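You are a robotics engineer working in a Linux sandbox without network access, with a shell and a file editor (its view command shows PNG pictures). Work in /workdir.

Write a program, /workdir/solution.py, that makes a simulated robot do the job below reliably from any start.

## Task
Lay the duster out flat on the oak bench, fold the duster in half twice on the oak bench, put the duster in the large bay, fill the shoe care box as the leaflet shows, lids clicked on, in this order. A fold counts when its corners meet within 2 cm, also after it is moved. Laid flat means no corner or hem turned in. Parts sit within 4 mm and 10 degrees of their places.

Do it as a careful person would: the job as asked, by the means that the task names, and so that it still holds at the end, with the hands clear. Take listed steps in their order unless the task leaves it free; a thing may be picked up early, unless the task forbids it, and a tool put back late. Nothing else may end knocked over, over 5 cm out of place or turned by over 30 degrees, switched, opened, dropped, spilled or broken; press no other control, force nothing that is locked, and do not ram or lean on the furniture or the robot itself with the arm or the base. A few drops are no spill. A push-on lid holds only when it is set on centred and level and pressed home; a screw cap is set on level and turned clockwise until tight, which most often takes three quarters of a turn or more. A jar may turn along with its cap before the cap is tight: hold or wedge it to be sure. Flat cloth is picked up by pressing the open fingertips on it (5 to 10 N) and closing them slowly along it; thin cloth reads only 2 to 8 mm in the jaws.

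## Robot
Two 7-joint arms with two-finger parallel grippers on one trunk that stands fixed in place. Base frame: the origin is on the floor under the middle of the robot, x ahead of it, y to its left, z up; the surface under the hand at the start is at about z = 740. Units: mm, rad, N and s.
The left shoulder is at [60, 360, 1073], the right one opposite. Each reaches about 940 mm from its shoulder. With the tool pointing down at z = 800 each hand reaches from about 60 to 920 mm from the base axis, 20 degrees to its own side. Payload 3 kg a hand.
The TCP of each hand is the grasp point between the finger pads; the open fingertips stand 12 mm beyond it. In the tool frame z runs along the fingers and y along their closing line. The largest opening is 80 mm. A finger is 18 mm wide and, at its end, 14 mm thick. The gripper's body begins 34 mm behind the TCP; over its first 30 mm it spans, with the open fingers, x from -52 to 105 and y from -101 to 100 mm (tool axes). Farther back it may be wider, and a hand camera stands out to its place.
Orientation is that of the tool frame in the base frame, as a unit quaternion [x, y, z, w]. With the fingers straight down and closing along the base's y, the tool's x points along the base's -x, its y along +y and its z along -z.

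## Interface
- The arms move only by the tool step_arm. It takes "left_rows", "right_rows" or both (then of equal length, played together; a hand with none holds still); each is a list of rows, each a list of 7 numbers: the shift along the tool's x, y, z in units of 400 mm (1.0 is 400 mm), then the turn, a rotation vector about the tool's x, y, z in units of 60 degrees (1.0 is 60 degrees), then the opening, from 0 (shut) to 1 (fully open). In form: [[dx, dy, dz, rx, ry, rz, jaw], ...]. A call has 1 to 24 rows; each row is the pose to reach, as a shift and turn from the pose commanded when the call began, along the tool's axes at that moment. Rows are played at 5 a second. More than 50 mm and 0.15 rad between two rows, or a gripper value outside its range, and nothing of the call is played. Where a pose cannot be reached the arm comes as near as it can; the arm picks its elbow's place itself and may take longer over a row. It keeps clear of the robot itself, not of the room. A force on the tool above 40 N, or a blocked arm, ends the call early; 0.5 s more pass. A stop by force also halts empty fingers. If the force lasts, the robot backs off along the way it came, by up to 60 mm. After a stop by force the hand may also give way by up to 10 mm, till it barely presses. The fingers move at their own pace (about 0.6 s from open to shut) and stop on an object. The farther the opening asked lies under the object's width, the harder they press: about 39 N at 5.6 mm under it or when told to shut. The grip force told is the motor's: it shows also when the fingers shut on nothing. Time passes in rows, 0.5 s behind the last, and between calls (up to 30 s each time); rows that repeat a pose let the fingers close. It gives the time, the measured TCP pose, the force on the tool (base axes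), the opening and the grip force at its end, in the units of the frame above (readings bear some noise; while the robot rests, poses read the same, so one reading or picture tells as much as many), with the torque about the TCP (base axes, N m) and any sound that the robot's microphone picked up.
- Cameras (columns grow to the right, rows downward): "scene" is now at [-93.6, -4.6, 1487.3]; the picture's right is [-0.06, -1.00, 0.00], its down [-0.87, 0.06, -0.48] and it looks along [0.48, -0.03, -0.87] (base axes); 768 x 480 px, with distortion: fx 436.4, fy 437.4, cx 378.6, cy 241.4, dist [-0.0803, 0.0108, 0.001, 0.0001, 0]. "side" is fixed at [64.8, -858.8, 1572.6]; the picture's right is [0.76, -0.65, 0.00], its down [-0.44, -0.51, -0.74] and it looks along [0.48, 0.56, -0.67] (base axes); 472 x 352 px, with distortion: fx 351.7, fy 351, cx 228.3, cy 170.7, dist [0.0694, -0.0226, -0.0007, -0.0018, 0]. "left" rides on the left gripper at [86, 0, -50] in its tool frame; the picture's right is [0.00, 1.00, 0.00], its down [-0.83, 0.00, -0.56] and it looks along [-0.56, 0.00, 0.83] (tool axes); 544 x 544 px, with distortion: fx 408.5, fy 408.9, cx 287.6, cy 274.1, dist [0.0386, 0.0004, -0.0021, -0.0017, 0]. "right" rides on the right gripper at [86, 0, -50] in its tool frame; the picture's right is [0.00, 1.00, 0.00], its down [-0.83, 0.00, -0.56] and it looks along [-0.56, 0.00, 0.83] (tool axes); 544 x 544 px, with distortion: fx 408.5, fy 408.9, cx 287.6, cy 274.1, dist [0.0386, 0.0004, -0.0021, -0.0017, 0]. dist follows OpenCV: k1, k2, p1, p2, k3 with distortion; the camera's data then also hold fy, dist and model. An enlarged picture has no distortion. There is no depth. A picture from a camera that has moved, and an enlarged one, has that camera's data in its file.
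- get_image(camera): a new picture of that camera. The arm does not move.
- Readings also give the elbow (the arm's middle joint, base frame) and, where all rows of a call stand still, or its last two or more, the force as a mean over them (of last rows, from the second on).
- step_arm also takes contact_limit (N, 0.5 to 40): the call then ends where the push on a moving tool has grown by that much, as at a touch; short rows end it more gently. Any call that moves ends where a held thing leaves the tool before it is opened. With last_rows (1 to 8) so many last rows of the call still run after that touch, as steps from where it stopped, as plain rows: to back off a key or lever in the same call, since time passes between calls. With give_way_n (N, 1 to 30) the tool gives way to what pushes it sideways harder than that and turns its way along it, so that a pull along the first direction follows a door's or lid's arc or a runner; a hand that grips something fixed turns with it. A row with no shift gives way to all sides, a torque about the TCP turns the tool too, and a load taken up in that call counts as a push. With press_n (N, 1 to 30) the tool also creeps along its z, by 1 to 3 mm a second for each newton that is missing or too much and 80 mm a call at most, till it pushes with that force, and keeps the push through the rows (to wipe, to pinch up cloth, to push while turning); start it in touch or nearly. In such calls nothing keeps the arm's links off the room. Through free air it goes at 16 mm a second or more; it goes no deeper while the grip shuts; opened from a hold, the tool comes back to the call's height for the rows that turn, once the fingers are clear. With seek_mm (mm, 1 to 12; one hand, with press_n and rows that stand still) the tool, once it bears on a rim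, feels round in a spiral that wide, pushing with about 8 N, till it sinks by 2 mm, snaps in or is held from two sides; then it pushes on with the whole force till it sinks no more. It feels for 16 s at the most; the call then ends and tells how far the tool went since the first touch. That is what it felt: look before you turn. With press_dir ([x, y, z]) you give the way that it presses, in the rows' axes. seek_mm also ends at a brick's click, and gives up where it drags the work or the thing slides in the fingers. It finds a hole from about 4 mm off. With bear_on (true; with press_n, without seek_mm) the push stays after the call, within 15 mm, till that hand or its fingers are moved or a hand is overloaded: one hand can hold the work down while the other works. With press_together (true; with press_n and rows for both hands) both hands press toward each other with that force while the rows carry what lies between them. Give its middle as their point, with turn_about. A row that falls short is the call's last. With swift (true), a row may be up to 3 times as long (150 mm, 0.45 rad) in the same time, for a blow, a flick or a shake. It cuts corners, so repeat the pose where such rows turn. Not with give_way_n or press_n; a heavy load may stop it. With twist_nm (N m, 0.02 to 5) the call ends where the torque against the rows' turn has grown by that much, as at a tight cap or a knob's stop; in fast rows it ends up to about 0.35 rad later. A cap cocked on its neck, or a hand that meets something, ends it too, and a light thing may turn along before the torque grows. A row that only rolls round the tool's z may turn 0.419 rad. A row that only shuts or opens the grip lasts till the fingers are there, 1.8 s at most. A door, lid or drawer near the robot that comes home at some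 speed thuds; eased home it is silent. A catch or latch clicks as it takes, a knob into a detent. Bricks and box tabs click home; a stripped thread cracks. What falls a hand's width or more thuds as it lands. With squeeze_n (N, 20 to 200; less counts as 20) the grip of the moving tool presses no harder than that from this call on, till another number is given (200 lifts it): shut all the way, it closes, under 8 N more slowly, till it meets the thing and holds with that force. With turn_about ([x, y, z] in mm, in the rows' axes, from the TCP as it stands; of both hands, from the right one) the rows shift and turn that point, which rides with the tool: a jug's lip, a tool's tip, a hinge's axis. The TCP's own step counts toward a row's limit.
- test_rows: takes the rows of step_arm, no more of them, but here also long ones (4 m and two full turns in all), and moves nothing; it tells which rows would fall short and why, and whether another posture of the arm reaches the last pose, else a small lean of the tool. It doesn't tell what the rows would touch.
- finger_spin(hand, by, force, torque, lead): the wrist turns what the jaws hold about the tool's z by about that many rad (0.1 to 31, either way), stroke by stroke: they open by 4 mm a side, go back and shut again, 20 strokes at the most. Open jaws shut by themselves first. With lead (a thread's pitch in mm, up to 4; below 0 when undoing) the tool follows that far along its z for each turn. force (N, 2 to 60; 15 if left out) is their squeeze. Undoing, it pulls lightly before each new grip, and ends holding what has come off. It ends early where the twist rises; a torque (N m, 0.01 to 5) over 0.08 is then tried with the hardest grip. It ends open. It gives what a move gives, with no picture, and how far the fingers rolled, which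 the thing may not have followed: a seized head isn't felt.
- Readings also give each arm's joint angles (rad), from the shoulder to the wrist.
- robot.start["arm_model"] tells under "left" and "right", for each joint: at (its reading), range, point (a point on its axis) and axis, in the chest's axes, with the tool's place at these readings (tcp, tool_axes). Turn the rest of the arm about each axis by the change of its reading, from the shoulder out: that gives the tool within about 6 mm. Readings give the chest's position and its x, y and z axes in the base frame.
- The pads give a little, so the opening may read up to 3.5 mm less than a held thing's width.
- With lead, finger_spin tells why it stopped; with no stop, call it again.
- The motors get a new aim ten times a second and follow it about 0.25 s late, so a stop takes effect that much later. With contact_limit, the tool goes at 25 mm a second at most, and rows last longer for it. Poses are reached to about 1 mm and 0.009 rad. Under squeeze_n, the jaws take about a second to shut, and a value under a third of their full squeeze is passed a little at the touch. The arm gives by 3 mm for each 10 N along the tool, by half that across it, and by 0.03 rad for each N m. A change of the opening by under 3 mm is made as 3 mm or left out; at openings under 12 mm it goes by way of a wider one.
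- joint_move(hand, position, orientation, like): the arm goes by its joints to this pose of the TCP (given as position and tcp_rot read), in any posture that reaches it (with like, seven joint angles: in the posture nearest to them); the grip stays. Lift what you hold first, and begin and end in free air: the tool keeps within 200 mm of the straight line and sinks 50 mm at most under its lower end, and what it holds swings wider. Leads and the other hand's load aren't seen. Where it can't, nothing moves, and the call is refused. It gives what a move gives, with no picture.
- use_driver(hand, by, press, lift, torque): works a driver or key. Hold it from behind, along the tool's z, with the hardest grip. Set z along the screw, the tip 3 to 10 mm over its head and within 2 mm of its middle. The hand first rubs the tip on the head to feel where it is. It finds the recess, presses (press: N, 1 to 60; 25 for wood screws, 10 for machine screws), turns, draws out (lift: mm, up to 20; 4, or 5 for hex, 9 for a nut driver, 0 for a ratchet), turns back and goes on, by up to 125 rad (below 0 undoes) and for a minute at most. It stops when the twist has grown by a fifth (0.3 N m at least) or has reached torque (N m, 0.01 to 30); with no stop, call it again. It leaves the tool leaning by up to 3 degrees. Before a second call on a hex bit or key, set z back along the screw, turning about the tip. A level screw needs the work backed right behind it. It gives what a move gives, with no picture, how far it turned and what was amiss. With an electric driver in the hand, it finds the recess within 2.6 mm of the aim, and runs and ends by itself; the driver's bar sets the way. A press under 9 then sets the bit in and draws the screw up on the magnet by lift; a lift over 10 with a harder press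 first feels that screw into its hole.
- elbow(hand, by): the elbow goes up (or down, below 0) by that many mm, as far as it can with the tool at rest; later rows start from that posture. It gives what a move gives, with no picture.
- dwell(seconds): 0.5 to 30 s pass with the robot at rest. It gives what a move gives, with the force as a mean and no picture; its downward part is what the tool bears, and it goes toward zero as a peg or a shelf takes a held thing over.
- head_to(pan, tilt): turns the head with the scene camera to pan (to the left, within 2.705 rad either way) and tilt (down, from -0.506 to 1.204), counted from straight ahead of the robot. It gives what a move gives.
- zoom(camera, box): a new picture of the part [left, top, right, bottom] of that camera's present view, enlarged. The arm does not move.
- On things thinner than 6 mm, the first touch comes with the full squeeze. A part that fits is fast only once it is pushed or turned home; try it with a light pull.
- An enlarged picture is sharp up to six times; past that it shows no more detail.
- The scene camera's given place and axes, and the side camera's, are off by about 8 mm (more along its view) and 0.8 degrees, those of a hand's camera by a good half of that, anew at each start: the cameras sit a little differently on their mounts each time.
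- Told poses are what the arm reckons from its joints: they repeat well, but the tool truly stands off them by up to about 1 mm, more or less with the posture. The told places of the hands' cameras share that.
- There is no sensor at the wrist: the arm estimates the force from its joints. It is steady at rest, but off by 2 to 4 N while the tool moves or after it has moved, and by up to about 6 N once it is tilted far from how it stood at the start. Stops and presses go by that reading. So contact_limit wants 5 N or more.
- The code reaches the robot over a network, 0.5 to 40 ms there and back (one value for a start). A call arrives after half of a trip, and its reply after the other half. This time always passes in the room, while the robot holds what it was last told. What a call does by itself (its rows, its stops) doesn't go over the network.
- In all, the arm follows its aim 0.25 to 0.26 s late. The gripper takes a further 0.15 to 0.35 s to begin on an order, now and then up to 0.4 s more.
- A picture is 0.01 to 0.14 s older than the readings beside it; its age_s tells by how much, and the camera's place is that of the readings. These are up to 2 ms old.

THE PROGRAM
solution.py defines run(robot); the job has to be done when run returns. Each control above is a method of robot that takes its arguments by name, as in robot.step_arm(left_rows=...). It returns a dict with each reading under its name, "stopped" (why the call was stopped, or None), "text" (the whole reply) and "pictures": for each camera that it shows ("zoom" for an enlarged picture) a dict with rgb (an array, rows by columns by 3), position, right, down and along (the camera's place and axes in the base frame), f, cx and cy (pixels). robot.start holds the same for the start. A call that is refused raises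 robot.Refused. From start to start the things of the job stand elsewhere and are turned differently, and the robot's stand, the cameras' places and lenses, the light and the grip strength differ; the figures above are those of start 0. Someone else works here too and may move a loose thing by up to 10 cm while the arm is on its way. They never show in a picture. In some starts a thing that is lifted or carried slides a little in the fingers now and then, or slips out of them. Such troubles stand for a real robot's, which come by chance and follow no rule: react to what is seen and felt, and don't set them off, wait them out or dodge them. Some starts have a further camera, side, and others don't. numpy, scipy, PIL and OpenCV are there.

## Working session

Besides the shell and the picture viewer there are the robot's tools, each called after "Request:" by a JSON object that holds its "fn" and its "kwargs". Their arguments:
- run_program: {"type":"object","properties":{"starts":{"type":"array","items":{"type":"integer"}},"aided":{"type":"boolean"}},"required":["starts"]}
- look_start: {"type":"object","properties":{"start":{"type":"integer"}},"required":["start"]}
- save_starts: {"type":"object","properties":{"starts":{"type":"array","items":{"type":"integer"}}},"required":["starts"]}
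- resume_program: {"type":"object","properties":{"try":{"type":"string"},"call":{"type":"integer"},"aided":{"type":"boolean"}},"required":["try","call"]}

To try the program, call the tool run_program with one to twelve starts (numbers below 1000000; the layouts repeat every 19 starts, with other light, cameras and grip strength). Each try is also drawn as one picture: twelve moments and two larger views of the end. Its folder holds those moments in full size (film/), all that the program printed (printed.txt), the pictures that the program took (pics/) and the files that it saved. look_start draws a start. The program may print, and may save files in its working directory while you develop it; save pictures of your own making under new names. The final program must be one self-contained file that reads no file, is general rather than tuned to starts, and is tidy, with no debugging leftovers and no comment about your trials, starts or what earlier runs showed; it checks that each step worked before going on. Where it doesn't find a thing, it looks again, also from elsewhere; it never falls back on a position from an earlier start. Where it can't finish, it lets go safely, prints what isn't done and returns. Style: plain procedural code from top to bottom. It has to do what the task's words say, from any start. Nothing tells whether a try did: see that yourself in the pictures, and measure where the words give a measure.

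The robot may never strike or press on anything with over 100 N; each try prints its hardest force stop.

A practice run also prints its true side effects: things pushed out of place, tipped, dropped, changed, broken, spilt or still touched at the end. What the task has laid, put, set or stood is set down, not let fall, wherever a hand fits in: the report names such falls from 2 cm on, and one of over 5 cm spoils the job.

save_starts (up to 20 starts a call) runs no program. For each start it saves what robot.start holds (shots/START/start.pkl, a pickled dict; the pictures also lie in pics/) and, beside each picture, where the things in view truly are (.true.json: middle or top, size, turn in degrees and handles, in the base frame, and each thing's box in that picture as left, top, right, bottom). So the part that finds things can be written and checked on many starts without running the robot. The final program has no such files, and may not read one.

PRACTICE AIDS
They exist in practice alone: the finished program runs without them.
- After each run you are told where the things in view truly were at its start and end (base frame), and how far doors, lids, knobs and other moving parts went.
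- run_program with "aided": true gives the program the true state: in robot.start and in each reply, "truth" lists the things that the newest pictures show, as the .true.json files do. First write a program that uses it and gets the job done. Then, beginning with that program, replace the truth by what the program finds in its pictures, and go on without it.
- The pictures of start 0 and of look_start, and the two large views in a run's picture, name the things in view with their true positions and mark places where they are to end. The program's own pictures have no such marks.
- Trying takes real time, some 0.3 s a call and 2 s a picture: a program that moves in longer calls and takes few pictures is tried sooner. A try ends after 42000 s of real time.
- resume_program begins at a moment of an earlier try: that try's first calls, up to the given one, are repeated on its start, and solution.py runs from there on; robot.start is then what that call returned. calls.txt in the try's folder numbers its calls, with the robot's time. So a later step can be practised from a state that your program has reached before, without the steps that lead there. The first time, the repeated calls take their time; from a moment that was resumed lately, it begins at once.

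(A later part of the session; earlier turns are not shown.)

Request:
{"fn": "run_program", "kwargs": {"starts": [171,172,173,174,175,176,177,178,180,182,183,186], "aided": true}}

```text
start 171: the program ran to its end; ended at 110 s after 80 calls; force stops 0; side effects: sc cloth is still touched; picture: runs/051_start171/film.png
truly, at the start (base frame, mm): duster middle [439.0, -38.0, 758.0], its own corners [[504.0, -127.0, 757.0], [449.0, -74.0, 741.0], [364.0, -21.0, 741.0], [402.0, -136.0, 746.0]], 27% lying open; oak bench top [645.0, -62.0, 740.0], turned -90.0 degrees; large bay top [488.0, -406.0, 748.0], turned -96.0 degrees; shoe care box middle [550.0, -412.0, 758.0], turned -96.0 degrees; polish tin middle [471.0, 247.0, 755.0], turned -94.0 degrees; polish tin middle [482.0, 397.0, 755.0], turned -94.0 degrees; polish tin middle [476.0, 322.0, 755.0], turned -94.0 degrees; polish dauber middle [692.0, 326.0, 790.0], turned -94.0 degrees; polish dauber middle [697.0, 386.0, 790.0], turned -94.0 degrees; shining brush middle [631.0, 270.0, 763.0], turned -94.0 degrees; polish lid middle [561.0, 316.0, 750.0], turned -94.0 degrees; polish lid middle [555.0, 241.0, 750.0], turned -94.0 degrees; polish lid middle [567.0, 390.0, 750.0], turned -94.0 degrees; polish tray middle [576.0, 315.0, 756.0], turned -94.0 degrees; shoe care leaflet middle [775.0, -62.0, 873.0], turned -90.0 degrees; yellow t-shirt middle [742.0, 549.0, 772.0], its own corners (two of the hem, then the upper outer ends) [[821.0, 553.0, 741.0], [749.0, 545.0, 741.0], [693.0, 648.0, 741.0], [796.0, 472.0, 741.0]], the middle of its top edge [658.0, 572.0, 745.0], 20% lying open
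truly, at the end (base frame, mm): duster middle [507.0, 9.0, 764.0], its own corners [[555.0, 124.0, 810.0], [548.0, 112.0, 836.0], [558.0, -98.0, 822.0], [565.0, -132.0, 743.0]], 43% lying open; oak bench top [645.0, -62.0, 740.0], turned -90.0 degrees; large bay top [488.0, -406.0, 748.0], turned -96.0 degrees; shoe care box middle [550.0, -412.0, 758.0], turned -96.0 degrees; polish tin middle [471.0, 247.0, 755.0], turned -94.0 degrees; polish tin middle [482.0, 397.0, 755.0], turned -94.0 degrees; polish tin middle [476.0, 322.0, 755.0], turned -94.0 degrees; polish dauber middle [692.0, 326.0, 790.0], turned -94.0 degrees; polish dauber middle [697.0, 386.0, 790.0], turned -94.0 degrees; shining brush middle [631.0, 270.0, 763.0], turned -94.0 degrees; polish lid middle [561.0, 316.0, 750.0], turned -94.0 degrees; polish lid middle [555.0, 241.0, 750.0], turned -94.0 degrees; polish lid middle [567.0, 390.0, 750.0], turned -94.0 degrees; shoe care leaflet middle [775.0, -62.0, 873.0], turned -90.0 degrees; polish tray middle [576.0, 315.0, 756.0], turned -94.0 degrees

start 172: the program ran to its end; ended at 111 s after 80 calls; force stops 0; side effects: sc cloth is still touched; picture: runs/051_start172/film.png
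truly, at the start (base frame, mm): duster middle [539.0, -138.0, 758.0], its own corners [[604.0, -227.0, 757.0], [549.0, -174.0, 741.0], [464.0, -121.0, 741.0], [502.0, -236.0, 746.0]], 27% lying open; oak bench top [745.0, -162.0, 740.0], turned -90.0 degrees; large bay top [546.0, -499.0, 748.0], turned -82.0 degrees; shoe care box middle [608.0, -490.0, 758.0], turned -82.0 degrees; polish tin middle [563.0, 116.0, 755.0], turned -91.0 degrees; polish tin middle [564.0, 266.0, 755.0], turned -91.0 degrees; polish tin middle [564.0, 191.0, 755.0], turned -91.0 degrees; polish dauber middle [779.0, 209.0, 790.0], turned -91.0 degrees; polish dauber middle [779.0, 269.0, 790.0], turned -91.0 degrees; shining brush middle [721.0, 149.0, 763.0], turned -91.0 degrees; polish lid middle [649.0, 190.0, 750.0], turned -91.0 degrees; polish lid middle [648.0, 115.0, 750.0], turned -91.0 degrees; polish lid middle [649.0, 265.0, 750.0], turned -91.0 degrees; polish tray middle [664.0, 190.0, 756.0], turned -91.0 degrees; shoe care leaflet middle [884.0, -172.0, 873.0], turned -92.0 degrees
truly, at the end (base frame, mm): duster middle [604.0, -106.0, 773.0], its own corners [[651.0, 8.0, 814.0], [651.0, 8.0, 829.0], [657.0, -200.0, 836.0], [657.0, -202.0, 811.0]], 38% lying open; oak bench top [745.0, -162.0, 740.0], turned -90.0 degrees; large bay top [546.0, -499.0, 748.0], turned -82.0 degrees; shoe care box middle [608.0, -490.0, 758.0], turned -82.0 degrees; polish tin middle [563.0, 116.0, 755.0], turned -91.0 degrees; polish tin middle [564.0, 266.0, 755.0], turned -91.0 degrees; polish tin middle [564.0, 191.0, 755.0], turned -91.0 degrees; polish dauber middle [779.0, 209.0, 790.0], turned -91.0 degrees; polish dauber middle [779.0, 269.0, 790.0], turned -91.0 degrees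; shining brush middle [721.0, 149.0, 763.0], turned -91.0 degrees; polish lid middle [649.0, 190.0, 750.0], turned -91.0 degrees; polish lid middle [648.0, 115.0, 750.0], turned -91.0 degrees; polish lid middle [649.0, 265.0, 750.0], turned -91.0 degrees; polish tray middle [664.0, 190.0, 756.0], turned -91.0 degrees; shoe care leaflet middle [884.0, -172.0, 873.0], turned -92.0 degrees

start 173: the program ran to its end; ended at 110 s after 79 calls; force stops 0; side effects: sc cloth is still touched; picture: runs/051_start173/film.png
truly, at the start (base frame, mm): duster middle [539.0, 62.0, 758.0], its own corners [[604.0, -27.0, 757.0], [549.0, 26.0, 741.0], [464.0, 79.0, 741.0], [502.0, -36.0, 746.0]], 27% lying open; oak bench top [745.0, 38.0, 740.0], turned -90.0 degrees; large bay top [617.0, -260.0, 748.0], turned -98.0 degrees; shoe care box middle [679.0, -268.0, 758.0], turned -98.0 degrees; polish tin middle [560.0, 293.0, 755.0], turned -90.0 degrees; polish tin middle [560.0, 443.0, 755.0], turned -90.0 degrees; polish tin middle [560.0, 368.0, 755.0], turned -90.0 degrees; polish dauber middle [775.0, 388.0, 790.0], turned -90.0 degrees; polish dauber middle [775.0, 448.0, 790.0], turned -90.0 degrees; shining brush middle [718.0, 328.0, 763.0], turned -90.0 degrees; polish lid middle [645.0, 368.0, 750.0], turned -90.0 degrees; polish lid middle [645.0, 293.0, 750.0], turned -90.0 degrees; polish lid middle [645.0, 443.0, 750.0], turned -90.0 degrees; polish tray middle [660.0, 368.0, 756.0], turned -90.0 degrees; shoe care leaflet middle [875.0, 38.0, 873.0], turned -90.0 degrees
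truly, at the end (base frame, mm): duster middle [613.0, 52.0, 768.0], its own corners [[677.0, 195.0, 741.0], [685.0, 155.0, 816.0], [678.0, -57.0, 819.0], [660.0, -55.0, 822.0]], 41% lying open; oak bench top [745.0, 38.0, 740.0], turned -90.0 degrees; large bay top [617.0, -260.0, 748.0], turned -98.0 degrees; shoe care box middle [679.0, -268.0, 758.0], turned -98.0 degrees; polish tin middle [560.0, 293.0, 755.0], turned -90.0 degrees; polish tin middle [560.0, 443.0, 755.0], turned -90.0 degrees; polish tin middle [560.0, 368.0, 755.0], turned -90.0 degrees; polish dauber middle [775.0, 388.0, 790.0], turned -90.0 degrees; polish dauber middle [775.0, 448.0, 790.0], turned -90.0 degrees; shining brush middle [718.0, 328.0, 763.0], turned -90.0 degrees; polish lid middle [645.0, 368.0, 750.0], turned -90.0 degrees; polish lid middle [645.0, 293.0, 750.0], turned -90.0 degrees; polish lid middle [645.0, 443.0, 750.0], turned -90.0 degrees; polish tray middle [660.0, 368.0, 756.0], turned -90.0 degrees; shoe care leaflet middle [875.0, 38.0, 873.0], turned -90.0 degrees

start 174: the program ran to its end; ended at 110 s after 80 calls; force stops 0; side effects: sc cloth is still touched; picture: runs/051_start174/film.png
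truly, at the start (base frame, mm): duster middle [539.0, -38.0, 758.0], its own corners [[604.0, -127.0, 757.0], [549.0, -74.0, 741.0], [464.0, -21.0, 741.0], [502.0, -136.0, 746.0]], 27% lying open; oak bench top [745.0, -62.0, 740.0], turned -90.0 degrees; large bay top [568.0, -354.0, 748.0], turned -105.0 degrees; shoe care box middle [629.0, -370.0, 758.0], turned -105.0 degrees; polish tin middle [574.0, 218.0, 755.0], turned -91.0 degrees; polish tin middle [576.0, 368.0, 755.0], turned -91.0 degrees; polish tin middle [575.0, 293.0, 755.0], turned -91.0 degrees; polish dauber middle [790.0, 310.0, 790.0], turned -91.0 degrees; polish dauber middle [791.0, 370.0, 790.0], turned -91.0 degrees; shining brush middle [733.0, 251.0, 763.0], turned -91.0 degrees; polish lid middle [660.0, 292.0, 750.0], turned -91.0 degrees; polish lid middle [659.0, 217.0, 750.0], turned -91.0 degrees; polish lid middle [661.0, 367.0, 750.0], turned -91.0 degrees; polish tray middle [675.0, 292.0, 756.0], turned -91.0 degrees; shoe care leaflet middle [875.0, -62.0, 873.0], turned -90.0 degrees
truly, at the end (base frame, mm): duster middle [610.0, 0.0, 772.0], its own corners [[667.0, 103.0, 823.0], [650.0, 102.0, 826.0], [654.0, -107.0, 810.0], [655.0, -106.0, 809.0]], 38% lying open; oak bench top [745.0, -62.0, 740.0], turned -90.0 degrees; large bay top [568.0, -354.0, 748.0], turned -105.0 degrees; shoe care box middle [629.0, -370.0, 758.0], turned -105.0 degrees; polish tin middle [574.0, 218.0, 755.0], turned -91.0 degrees; polish tin middle [576.0, 368.0, 755.0], turned -91.0 degrees; polish tin middle [575.0, 293.0, 755.0], turned -91.0 degrees; polish dauber middle [790.0, 310.0, 790.0], turned -91.0 degrees; polish dauber middle [791.0, 370.0, 790.0], turned -91.0 degrees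; shining brush middle [733.0, 251.0, 763.0], turned -91.0 degrees; polish lid middle [660.0, 292.0, 750.0], turned -91.0 degrees; polish lid middle [659.0, 217.0, 750.0], turned -91.0 degrees; polish lid middle [661.0, 367.0, 750.0], turned -91.0 degrees; polish tray middle [675.0, 292.0, 756.0], turned -91.0 degrees; shoe care leaflet middle [875.0, -62.0, 873.0], turned -90.0 degrees

start 175: the program ran to its end; ended at 119 s after 80 calls; force stops 0; side effects: sc cloth is still touched; picture: runs/051_start175/film.png
truly, at the start (base frame, mm): duster middle [489.0, 12.0, 758.0], its own corners [[554.0, -77.0, 757.0], [499.0, -24.0, 741.0], [414.0, 29.0, 741.0], [452.0, -86.0, 746.0]], 27% lying open; oak bench top [695.0, -12.0, 740.0], turned -90.0 degrees; large bay top [537.0, -342.0, 748.0], turned -97.0 degrees; shoe care box middle [599.0, -350.0, 758.0], turned -97.0 degrees; polish tin middle [510.0, 244.0, 755.0], turned -90.0 degrees; polish tin middle [510.0, 394.0, 755.0], turned -90.0 degrees; polish tin middle [510.0, 319.0, 755.0], turned -90.0 degrees; polish dauber middle [725.0, 339.0, 790.0], turned -90.0 degrees; polish dauber middle [725.0, 399.0, 790.0], turned -90.0 degrees; shining brush middle [668.0, 279.0, 763.0], turned -90.0 degrees; polish lid middle [595.0, 319.0, 750.0], turned -90.0 degrees; polish lid middle [595.0, 244.0, 750.0], turned -90.0 degrees; polish lid middle [595.0, 394.0, 750.0], turned -90.0 degrees; polish tray middle [610.0, 319.0, 756.0], turned -90.0 degrees; shoe care leaflet middle [825.0, -12.0, 873.0], turned -90.0 degrees
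truly, at the end (base frame, mm): duster middle [563.0, 28.0, 772.0], its own corners [[623.0, 114.0, 811.0], [609.0, 117.0, 829.0], [600.0, -78.0, 835.0], [604.0, -79.0, 812.0]], 36% lying open; oak bench top [695.0, -12.0, 740.0], turned -90.0 degrees; large bay top [537.0, -342.0, 748.0], turned -97.0 degrees; shoe care box middle [599.0, -350.0, 758.0], turned -97.0 degrees; polish tin middle [510.0, 244.0, 755.0], turned -90.0 degrees; polish tin middle [510.0, 394.0, 755.0], turned -90.0 degrees; polish tin middle [510.0, 319.0, 755.0], turned -90.0 degrees; polish dauber middle [725.0, 339.0, 790.0], turned -90.0 degrees; polish dauber middle [725.0, 399.0, 790.0], turned -90.0 degrees; shining brush middle [668.0, 279.0, 763.0], turned -90.0 degrees; polish lid middle [595.0, 319.0, 750.0], turned -90.0 degrees; polish lid middle [595.0, 244.0, 750.0], turned -90.0 degrees; polish lid middle [595.0, 394.0, 750.0], turned -90.0 degrees; polish tray middle [610.0, 319.0, 756.0], turned -90.0 degrees; shoe care leaflet middle [825.0, -12.0, 873.0], turned -90.0 degrees

start 176: the program ran to its end; ended at 115 s after 80 calls; force stops 0; side effects: sc cloth is still touched; picture: runs/051_start176/film.png
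truly, at the start (base frame, mm): duster middle [489.0, 62.0, 758.0], its own corners [[554.0, -27.0, 757.0], [499.0, 26.0, 741.0], [414.0, 79.0, 741.0], [452.0, -36.0, 746.0]], 27% lying open; oak bench top [695.0, 38.0, 740.0], turned -90.0 degrees; large bay top [540.0, -304.0, 748.0], turned -97.0 degrees; shoe care box middle [602.0, -312.0, 758.0], turned -97.0 degrees; polish tin middle [507.0, 316.0, 755.0], turned -95.0 degrees; polish tin middle [520.0, 466.0, 755.0], turned -95.0 degrees; polish tin middle [513.0, 391.0, 755.0], turned -95.0 degrees; polish dauber middle [729.0, 392.0, 790.0], turned -95.0 degrees; polish dauber middle [735.0, 452.0, 790.0], turned -95.0 degrees; shining brush middle [667.0, 337.0, 763.0], turned -95.0 degrees; polish lid middle [598.0, 383.0, 750.0], turned -95.0 degrees; polish lid middle [592.0, 309.0, 750.0], turned -95.0 degrees; polish lid middle [605.0, 458.0, 750.0], turned -95.0 degrees; polish tray middle [613.0, 382.0, 756.0], turned -95.0 degrees; shoe care leaflet middle [825.0, 38.0, 873.0], turned -90.0 degrees
truly, at the end (base frame, mm): duster middle [562.0, 39.0, 777.0], its own corners [[621.0, 142.0, 810.0], [604.0, 140.0, 829.0], [609.0, -53.0, 819.0], [617.0, -52.0, 816.0]], 36% lying open; oak bench top [695.0, 38.0, 740.0], turned -90.0 degrees; large bay top [540.0, -304.0, 748.0], turned -97.0 degrees; shoe care box middle [602.0, -312.0, 758.0], turned -97.0 degrees; polish tin middle [507.0, 316.0, 755.0], turned -95.0 degrees; polish tin middle [520.0, 466.0, 755.0], turned -95.0 degrees; polish tin middle [513.0, 391.0, 755.0], turned -95.0 degrees; polish dauber middle [729.0, 392.0, 790.0], turned -95.0 degrees; polish dauber middle [735.0, 452.0, 790.0], turned -95.0 degrees; shining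 brush middle [667.0, 337.0, 763.0], turned -95.0 degrees; polish lid middle [598.0, 383.0, 750.0], turned -95.0 degrees; polish lid middle [592.0, 309.0, 750.0], turned -95.0 degrees; polish lid middle [605.0, 458.0, 750.0], turned -95.0 degrees; shoe care leaflet middle [825.0, 38.0, 873.0], turned -90.0 degrees; polish tray middle [613.0, 382.0, 756.0], turned -95.0 degrees

start 177: the program ran to its end; ended at 112 s after 80 calls; force stops 0; side effects: sc cloth is still touched; picture: runs/051_start177/film.png
truly, at the start (base frame, mm): duster middle [439.0, 12.0, 758.0], its own corners [[504.0, -77.0, 757.0], [449.0, -24.0, 741.0], [364.0, 29.0, 741.0], [402.0, -86.0, 746.0]], 27% lying open; oak bench top [645.0, -12.0, 740.0], turned -90.0 degrees; large bay top [481.0, -314.0, 748.0], turned -121.0 degrees; shoe care box middle [535.0, -346.0, 758.0], turned -121.0 degrees; polish tin middle [474.0, 269.0, 755.0], turned -90.0 degrees; polish tin middle [473.0, 419.0, 755.0], turned -90.0 degrees; polish tin middle [473.0, 344.0, 755.0], turned -90.0 degrees; polish dauber middle [688.0, 366.0, 790.0], turned -90.0 degrees; polish dauber middle [688.0, 426.0, 790.0], turned -90.0 degrees; shining brush middle [632.0, 305.0, 763.0], turned -90.0 degrees; polish lid middle [558.0, 344.0, 750.0], turned -90.0 degrees; polish lid middle [559.0, 269.0, 750.0], turned -90.0 degrees; polish lid middle [558.0, 419.0, 750.0], turned -90.0 degrees; polish tray middle [573.0, 345.0, 756.0], turned -90.0 degrees; shoe care leaflet middle [775.0, -12.0, 873.0], turned -90.0 degrees
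truly, at the end (base frame, mm): duster middle [503.0, 39.0, 774.0], its own corners [[561.0, 141.0, 812.0], [550.0, 141.0, 828.0], [556.0, -70.0, 812.0], [522.0, -80.0, 773.0]], 37% lying open; oak bench top [645.0, -12.0, 740.0], turned -90.0 degrees; large bay top [481.0, -314.0, 748.0], turned -121.0 degrees; shoe care box middle [535.0, -346.0, 758.0], turned -121.0 degrees; polish tin middle [474.0, 269.0, 755.0], turned -90.0 degrees; polish tin middle [473.0, 419.0, 755.0], turned -90.0 degrees; polish tin middle [473.0, 344.0, 755.0], turned -90.0 degrees; polish dauber middle [688.0, 366.0, 790.0], turned -90.0 degrees; polish dauber middle [688.0, 426.0, 790.0], turned -90.0 degrees; shining brush middle [632.0, 305.0, 763.0], turned -90.0 degrees; polish lid middle [558.0, 344.0, 750.0], turned -90.0 degrees; polish lid middle [559.0, 269.0, 750.0], turned -90.0 degrees; polish lid middle [558.0, 419.0, 750.0], turned -90.0 degrees; polish tray middle [573.0, 345.0, 756.0], turned -90.0 degrees; shoe care leaflet middle [775.0, -12.0, 873.0], turned -90.0 degrees

start 178: the program ran to its end; ended at 84 s after 55 calls; force stops 0; side effects: none; picture: runs/051_start178/film.png
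truly, at the start (base frame, mm): duster middle [439.0, -38.0, 758.0], its own corners [[504.0, -127.0, 757.0], [449.0, -74.0, 741.0], [364.0, -21.0, 741.0], [402.0, -136.0, 746.0]], 27% lying open; oak bench top [645.0, -62.0, 740.0], turned -90.0 degrees; large bay top [466.0, -317.0, 748.0], turned -117.0 degrees; shoe care box middle [522.0, -346.0, 758.0], turned -117.0 degrees; polish tin middle [493.0, 231.0, 755.0], turned -91.0 degrees; polish tin middle [494.0, 381.0, 755.0], turned -91.0 degrees; polish tin middle [493.0, 306.0, 755.0], turned -91.0 degrees; polish dauber middle [709.0, 323.0, 790.0], turned -91.0 degrees; polish dauber middle [709.0, 383.0, 790.0], turned -91.0 degrees; shining brush middle [651.0, 264.0, 763.0], turned -91.0 degrees; polish lid middle [578.0, 305.0, 750.0], turned -91.0 degrees; polish lid middle [578.0, 230.0, 750.0], turned -91.0 degrees; polish lid middle [579.0, 380.0, 750.0], turned -91.0 degrees; polish tray middle [593.0, 305.0, 756.0], turned -91.0 degrees; shoe care leaflet middle [781.0, -58.0, 873.0], turned -90.0 degrees
truly, at the end (base frame, mm): duster middle [464.0, 22.0, 745.0], its own corners [[596.0, 144.0, 741.0], [392.0, 111.0, 741.0], [285.0, -75.0, 746.0], [570.0, -136.0, 741.0]], 77% lying open; oak bench top [645.0, -62.0, 740.0], turned -90.0 degrees; large bay top [466.0, -317.0, 748.0], turned -117.0 degrees; shoe care box middle [522.0, -346.0, 758.0], turned -117.0 degrees; polish tin middle [493.0, 231.0, 755.0], turned -91.0 degrees; polish tin middle [494.0, 381.0, 755.0], turned -91.0 degrees; polish tin middle [493.0, 306.0, 755.0], turned -91.0 degrees; polish dauber middle [709.0, 323.0, 790.0], turned -91.0 degrees; polish dauber middle [709.0, 383.0, 790.0], turned -91.0 degrees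; shining brush middle [651.0, 264.0, 763.0], turned -91.0 degrees; polish lid middle [578.0, 305.0, 750.0], turned -91.0 degrees; polish lid middle [578.0, 230.0, 750.0], turned -91.0 degrees; polish lid middle [579.0, 380.0, 750.0], turned -91.0 degrees; polish tray middle [593.0, 305.0, 756.0], turned -91.0 degrees; yellow t-shirt middle [742.0, 549.0, 772.0], its own corners (two of the hem, then the upper outer ends) [[821.0, 553.0, 741.0], [749.0, 545.0, 741.0], [693.0, 647.0, 741.0], [797.0, 472.0, 741.0]], the middle of its top edge [658.0, 571.0, 745.0], 20% lying open

start 180: the program ran to its end; ended at 114 s after 79 calls; force stops 1, the hardest at 40 N; side effects: sc cloth is still touched; picture: runs/051_start180/film.png
truly, at the start (base frame, mm): duster middle [489.0, 62.0, 758.0], its own corners [[554.0, -27.0, 757.0], [499.0, 26.0, 741.0], [414.0, 79.0, 741.0], [452.0, -36.0, 746.0]], 27% lying open; oak bench top [695.0, 38.0, 740.0], turned -90.0 degrees; large bay top [555.0, -264.0, 748.0], turned -121.0 degrees; shoe care box middle [609.0, -296.0, 758.0], turned -121.0 degrees; polish tin middle [538.0, 334.0, 755.0], turned -93.0 degrees; polish tin middle [546.0, 484.0, 755.0], turned -93.0 degrees; polish tin middle [542.0, 409.0, 755.0], turned -93.0 degrees; polish dauber middle [758.0, 418.0, 790.0], turned -93.0 degrees; polish dauber middle [761.0, 478.0, 790.0], turned -93.0 degrees; shining brush middle [698.0, 361.0, 763.0], turned -93.0 degrees; polish lid middle [627.0, 405.0, 750.0], turned -93.0 degrees; polish lid middle [623.0, 330.0, 750.0], turned -93.0 degrees; polish lid middle [631.0, 480.0, 750.0], turned -93.0 degrees; yellow t-shirt middle [792.0, 649.0, 772.0], its own corners (two of the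 hem, then the upper outer ends) [[871.0, 653.0, 741.0], [799.0, 645.0, 741.0], [743.0, 748.0, 741.0], [846.0, 572.0, 741.0]], the middle of its top edge [708.0, 672.0, 745.0], 20% lying open
truly, at the end (base frame, mm): duster middle [562.0, 50.0, 765.0], its own corners [[627.0, 148.0, 810.0], [615.0, 150.0, 827.0], [612.0, -60.0, 825.0], [606.0, -59.0, 809.0]], 40% lying open; oak bench top [695.0, 38.0, 740.0], turned -90.0 degrees; large bay top [555.0, -264.0, 748.0], turned -121.0 degrees; shoe care box middle [609.0, -296.0, 758.0], turned -121.0 degrees; polish tin middle [538.0, 334.0, 755.0], turned -93.0 degrees; polish tin middle [546.0, 484.0, 755.0], turned -93.0 degrees; polish tin middle [542.0, 409.0, 755.0], turned -93.0 degrees; polish dauber middle [758.0, 418.0, 790.0], turned -93.0 degrees; polish dauber middle [761.0, 478.0, 790.0], turned -93.0 degrees; shining brush middle [698.0, 361.0, 763.0], turned -93.0 degrees; polish lid middle [627.0, 405.0, 750.0], turned -93.0 degrees; polish lid middle [623.0, 330.0, 750.0], turned -93.0 degrees; polish lid middle [631.0, 480.0, 750.0], turned -93.0 degrees; shoe care leaflet middle [835.0, 43.0, 873.0], turned -90.0 degrees; polish tray middle [642.0, 404.0, 756.0], turned -93.0 degrees

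start 182: the program ran to its end; ended at 112 s after 80 calls; force stops 0; side effects: sc cloth is still touched; picture: runs/051_start182/film.png
truly, at the start (base frame, mm): duster middle [439.0, -88.0, 758.0], its own corners [[504.0, -177.0, 757.0], [449.0, -124.0, 741.0], [364.0, -71.0, 741.0], [402.0, -186.0, 746.0]], 27% lying open; oak bench top [645.0, -112.0, 740.0], turned -90.0 degrees; large bay top [478.0, -354.0, 748.0], turned -117.0 degrees; shoe care box middle [534.0, -382.0, 758.0], turned -117.0 degrees; polish tin middle [478.0, 170.0, 755.0], turned -87.0 degrees; polish tin middle [470.0, 319.0, 755.0], turned -87.0 degrees; polish tin middle [474.0, 245.0, 755.0], turned -87.0 degrees; polish dauber middle [688.0, 276.0, 790.0], turned -87.0 degrees; polish dauber middle [685.0, 336.0, 790.0], turned -87.0 degrees; shining brush middle [634.0, 213.0, 763.0], turned -87.0 degrees; polish lid middle [559.0, 249.0, 750.0], turned -87.0 degrees; polish lid middle [563.0, 174.0, 750.0], turned -87.0 degrees; polish lid middle [555.0, 324.0, 750.0], turned -87.0 degrees; polish tray middle [574.0, 250.0, 756.0], turned -87.0 degrees; shoe care leaflet middle [775.0, -112.0, 873.0], turned -90.0 degrees; yellow t-shirt middle [742.0, 499.0, 772.0], its own corners (two of the hem, then the upper outer ends) [[821.0, 503.0, 741.0], [749.0, 495.0, 741.0], [693.0, 598.0, 741.0], [797.0, 422.0, 741.0]], the middle of its top edge [658.0, 522.0, 745.0], 20% lying open
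truly, at the end (base frame, mm): duster middle [522.0, -49.0, 770.0], its own corners [[574.0, 55.0, 811.0], [574.0, 55.0, 815.0], [578.0, -156.0, 817.0], [571.0, -155.0, 809.0]], 39% lying open; oak bench top [645.0, -112.0, 740.0], turned -90.0 degrees; large bay top [478.0, -354.0, 748.0], turned -117.0 degrees; shoe care box middle [534.0, -382.0, 758.0], turned -117.0 degrees; polish tin middle [478.0, 170.0, 755.0], turned -87.0 degrees; polish tin middle [470.0, 319.0, 755.0], turned -87.0 degrees; polish tin middle [474.0, 245.0, 755.0], turned -87.0 degrees; polish dauber middle [688.0, 276.0, 790.0], turned -87.0 degrees; polish dauber middle [685.0, 336.0, 790.0], turned -87.0 degrees; shining brush middle [634.0, 213.0, 763.0], turned -87.0 degrees; polish lid middle [559.0, 249.0, 750.0], turned -87.0 degrees; polish lid middle [563.0, 174.0, 750.0], turned -87.0 degrees; polish lid middle [555.0, 324.0, 750.0], turned -87.0 degrees; shoe care leaflet middle [775.0, -112.0, 873.0], turned -90.0 degrees; polish tray middle [574.0, 250.0, 756.0], turned -87.0 degrees

start 183: the program ran to its end; ended at 116 s after 80 calls; force stops 0; side effects: sc cloth is still touched; picture: runs/051_start183/film.png
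truly, at the start (base frame, mm): duster middle [439.0, -138.0, 758.0], its own corners [[504.0, -227.0, 757.0], [449.0, -174.0, 741.0], [364.0, -121.0, 741.0], [402.0, -236.0, 746.0]], 27% lying open; oak bench top [645.0, -162.0, 740.0], turned -90.0 degrees; large bay top [458.0, -450.0, 748.0], turned -115.0 degrees; shoe care box middle [515.0, -475.0, 758.0], turned -115.0 degrees; polish tin middle [458.0, 122.0, 755.0], turned -94.0 degrees; polish tin middle [469.0, 272.0, 755.0], turned -94.0 degrees; polish tin middle [464.0, 197.0, 755.0], turned -94.0 degrees; polish dauber middle [680.0, 201.0, 790.0], turned -94.0 degrees; polish dauber middle [684.0, 261.0, 790.0], turned -94.0 degrees; shining brush middle [618.0, 145.0, 763.0], turned -94.0 degrees; polish lid middle [549.0, 190.0, 750.0], turned -94.0 degrees; polish lid middle [543.0, 116.0, 750.0], turned -94.0 degrees; polish lid middle [554.0, 265.0, 750.0], turned -94.0 degrees; polish tray middle [563.0, 189.0, 756.0], turned -94.0 degrees; shoe care leaflet middle [788.0, -174.0, 873.0], turned -92.0 degrees
truly, at the end (base frame, mm): duster middle [505.0, -110.0, 765.0], its own corners [[560.0, -15.0, 812.0], [548.0, -15.0, 832.0], [566.0, -208.0, 813.0], [573.0, -241.0, 741.0]], 41% lying open; oak bench top [645.0, -162.0, 740.0], turned -90.0 degrees; large bay top [458.0, -450.0, 748.0], turned -115.0 degrees; shoe care box middle [515.0, -475.0, 758.0], turned -115.0 degrees; polish tin middle [458.0, 122.0, 755.0], turned -94.0 degrees; polish tin middle [469.0, 272.0, 755.0], turned -94.0 degrees; polish tin middle [464.0, 197.0, 755.0], turned -94.0 degrees; polish dauber middle [680.0, 201.0, 790.0], turned -94.0 degrees; polish dauber middle [684.0, 261.0, 790.0], turned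 -94.0 degrees; shining brush middle [618.0, 145.0, 763.0], turned -94.0 degrees; polish lid middle [549.0, 190.0, 750.0], turned -94.0 degrees; polish lid middle [543.0, 116.0, 750.0], turned -94.0 degrees; polish lid middle [554.0, 265.0, 750.0], turned -94.0 degrees; polish tray middle [563.0, 189.0, 756.0], turned -94.0 degrees; shoe care leaflet middle [788.0, -174.0, 873.0], turned -92.0 degrees

start 186: the program ran to its end; ended at 80 s after 53 calls; force stops 0; side effects: none; picture: runs/051_start186/film.png
truly, at the start (base frame, mm): duster middle [589.0, 12.0, 758.0], its own corners [[654.0, -77.0, 757.0], [599.0, -23.0, 741.0], [514.0, 29.0, 741.0], [552.0, -86.0, 746.0]], 27% lying open; oak bench top [795.0, -12.0, 740.0], turned -90.0 degrees; large bay top [605.0, -251.0, 748.0], turned -112.0 degrees; shoe care box middle [664.0, -274.0, 758.0], turned -112.0 degrees; polish tin middle [608.0, 295.0, 755.0], turned -98.0 degrees; polish tin middle [629.0, 443.0, 755.0], turned -98.0 degrees; polish tin middle [619.0, 369.0, 755.0], turned -98.0 degrees; polish dauber middle [835.0, 359.0, 790.0], turned -98.0 degrees; polish dauber middle [843.0, 418.0, 790.0], turned -98.0 degrees; shining brush middle [770.0, 307.0, 763.0], turned -98.0 degrees; polish lid middle [703.0, 357.0, 750.0], turned -98.0 degrees; polish lid middle [692.0, 283.0, 750.0], turned -98.0 degrees; polish lid middle [713.0, 431.0, 750.0], turned -98.0 degrees; shoe care leaflet middle [936.0, -15.0, 873.0], turned -90.0 degrees
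truly, at the end (base frame, mm): duster middle [565.0, 35.0, 741.0], its own corners [[709.0, 182.0, 741.0], [419.0, 174.0, 741.0], [423.0, -120.0, 748.0], [712.0, -101.0, 741.0]], 99% lying open; oak bench top [795.0, -12.0, 740.0], turned -90.0 degrees; large bay top [605.0, -251.0, 748.0], turned -112.0 degrees; shoe care box middle [664.0, -274.0, 758.0], turned -112.0 degrees; polish tin middle [608.0, 295.0, 755.0], turned -98.0 degrees; polish tin middle [629.0, 443.0, 755.0], turned -98.0 degrees; polish tin middle [619.0, 369.0, 755.0], turned -98.0 degrees; polish dauber middle [835.0, 359.0, 790.0], turned -98.0 degrees; polish dauber middle [843.0, 418.0, 790.0], turned -98.0 degrees; shining brush middle [770.0, 307.0, 763.0], turned -98.0 degrees; polish lid middle [703.0, 357.0, 750.0], turned -98.0 degrees; polish lid middle [692.0, 283.0, 750.0], turned -98.0 degrees; polish lid middle [713.0, 431.0, 750.0], turned -98.0 degrees; polish tray middle [718.0, 355.0, 756.0], turned -98.0 degrees
```

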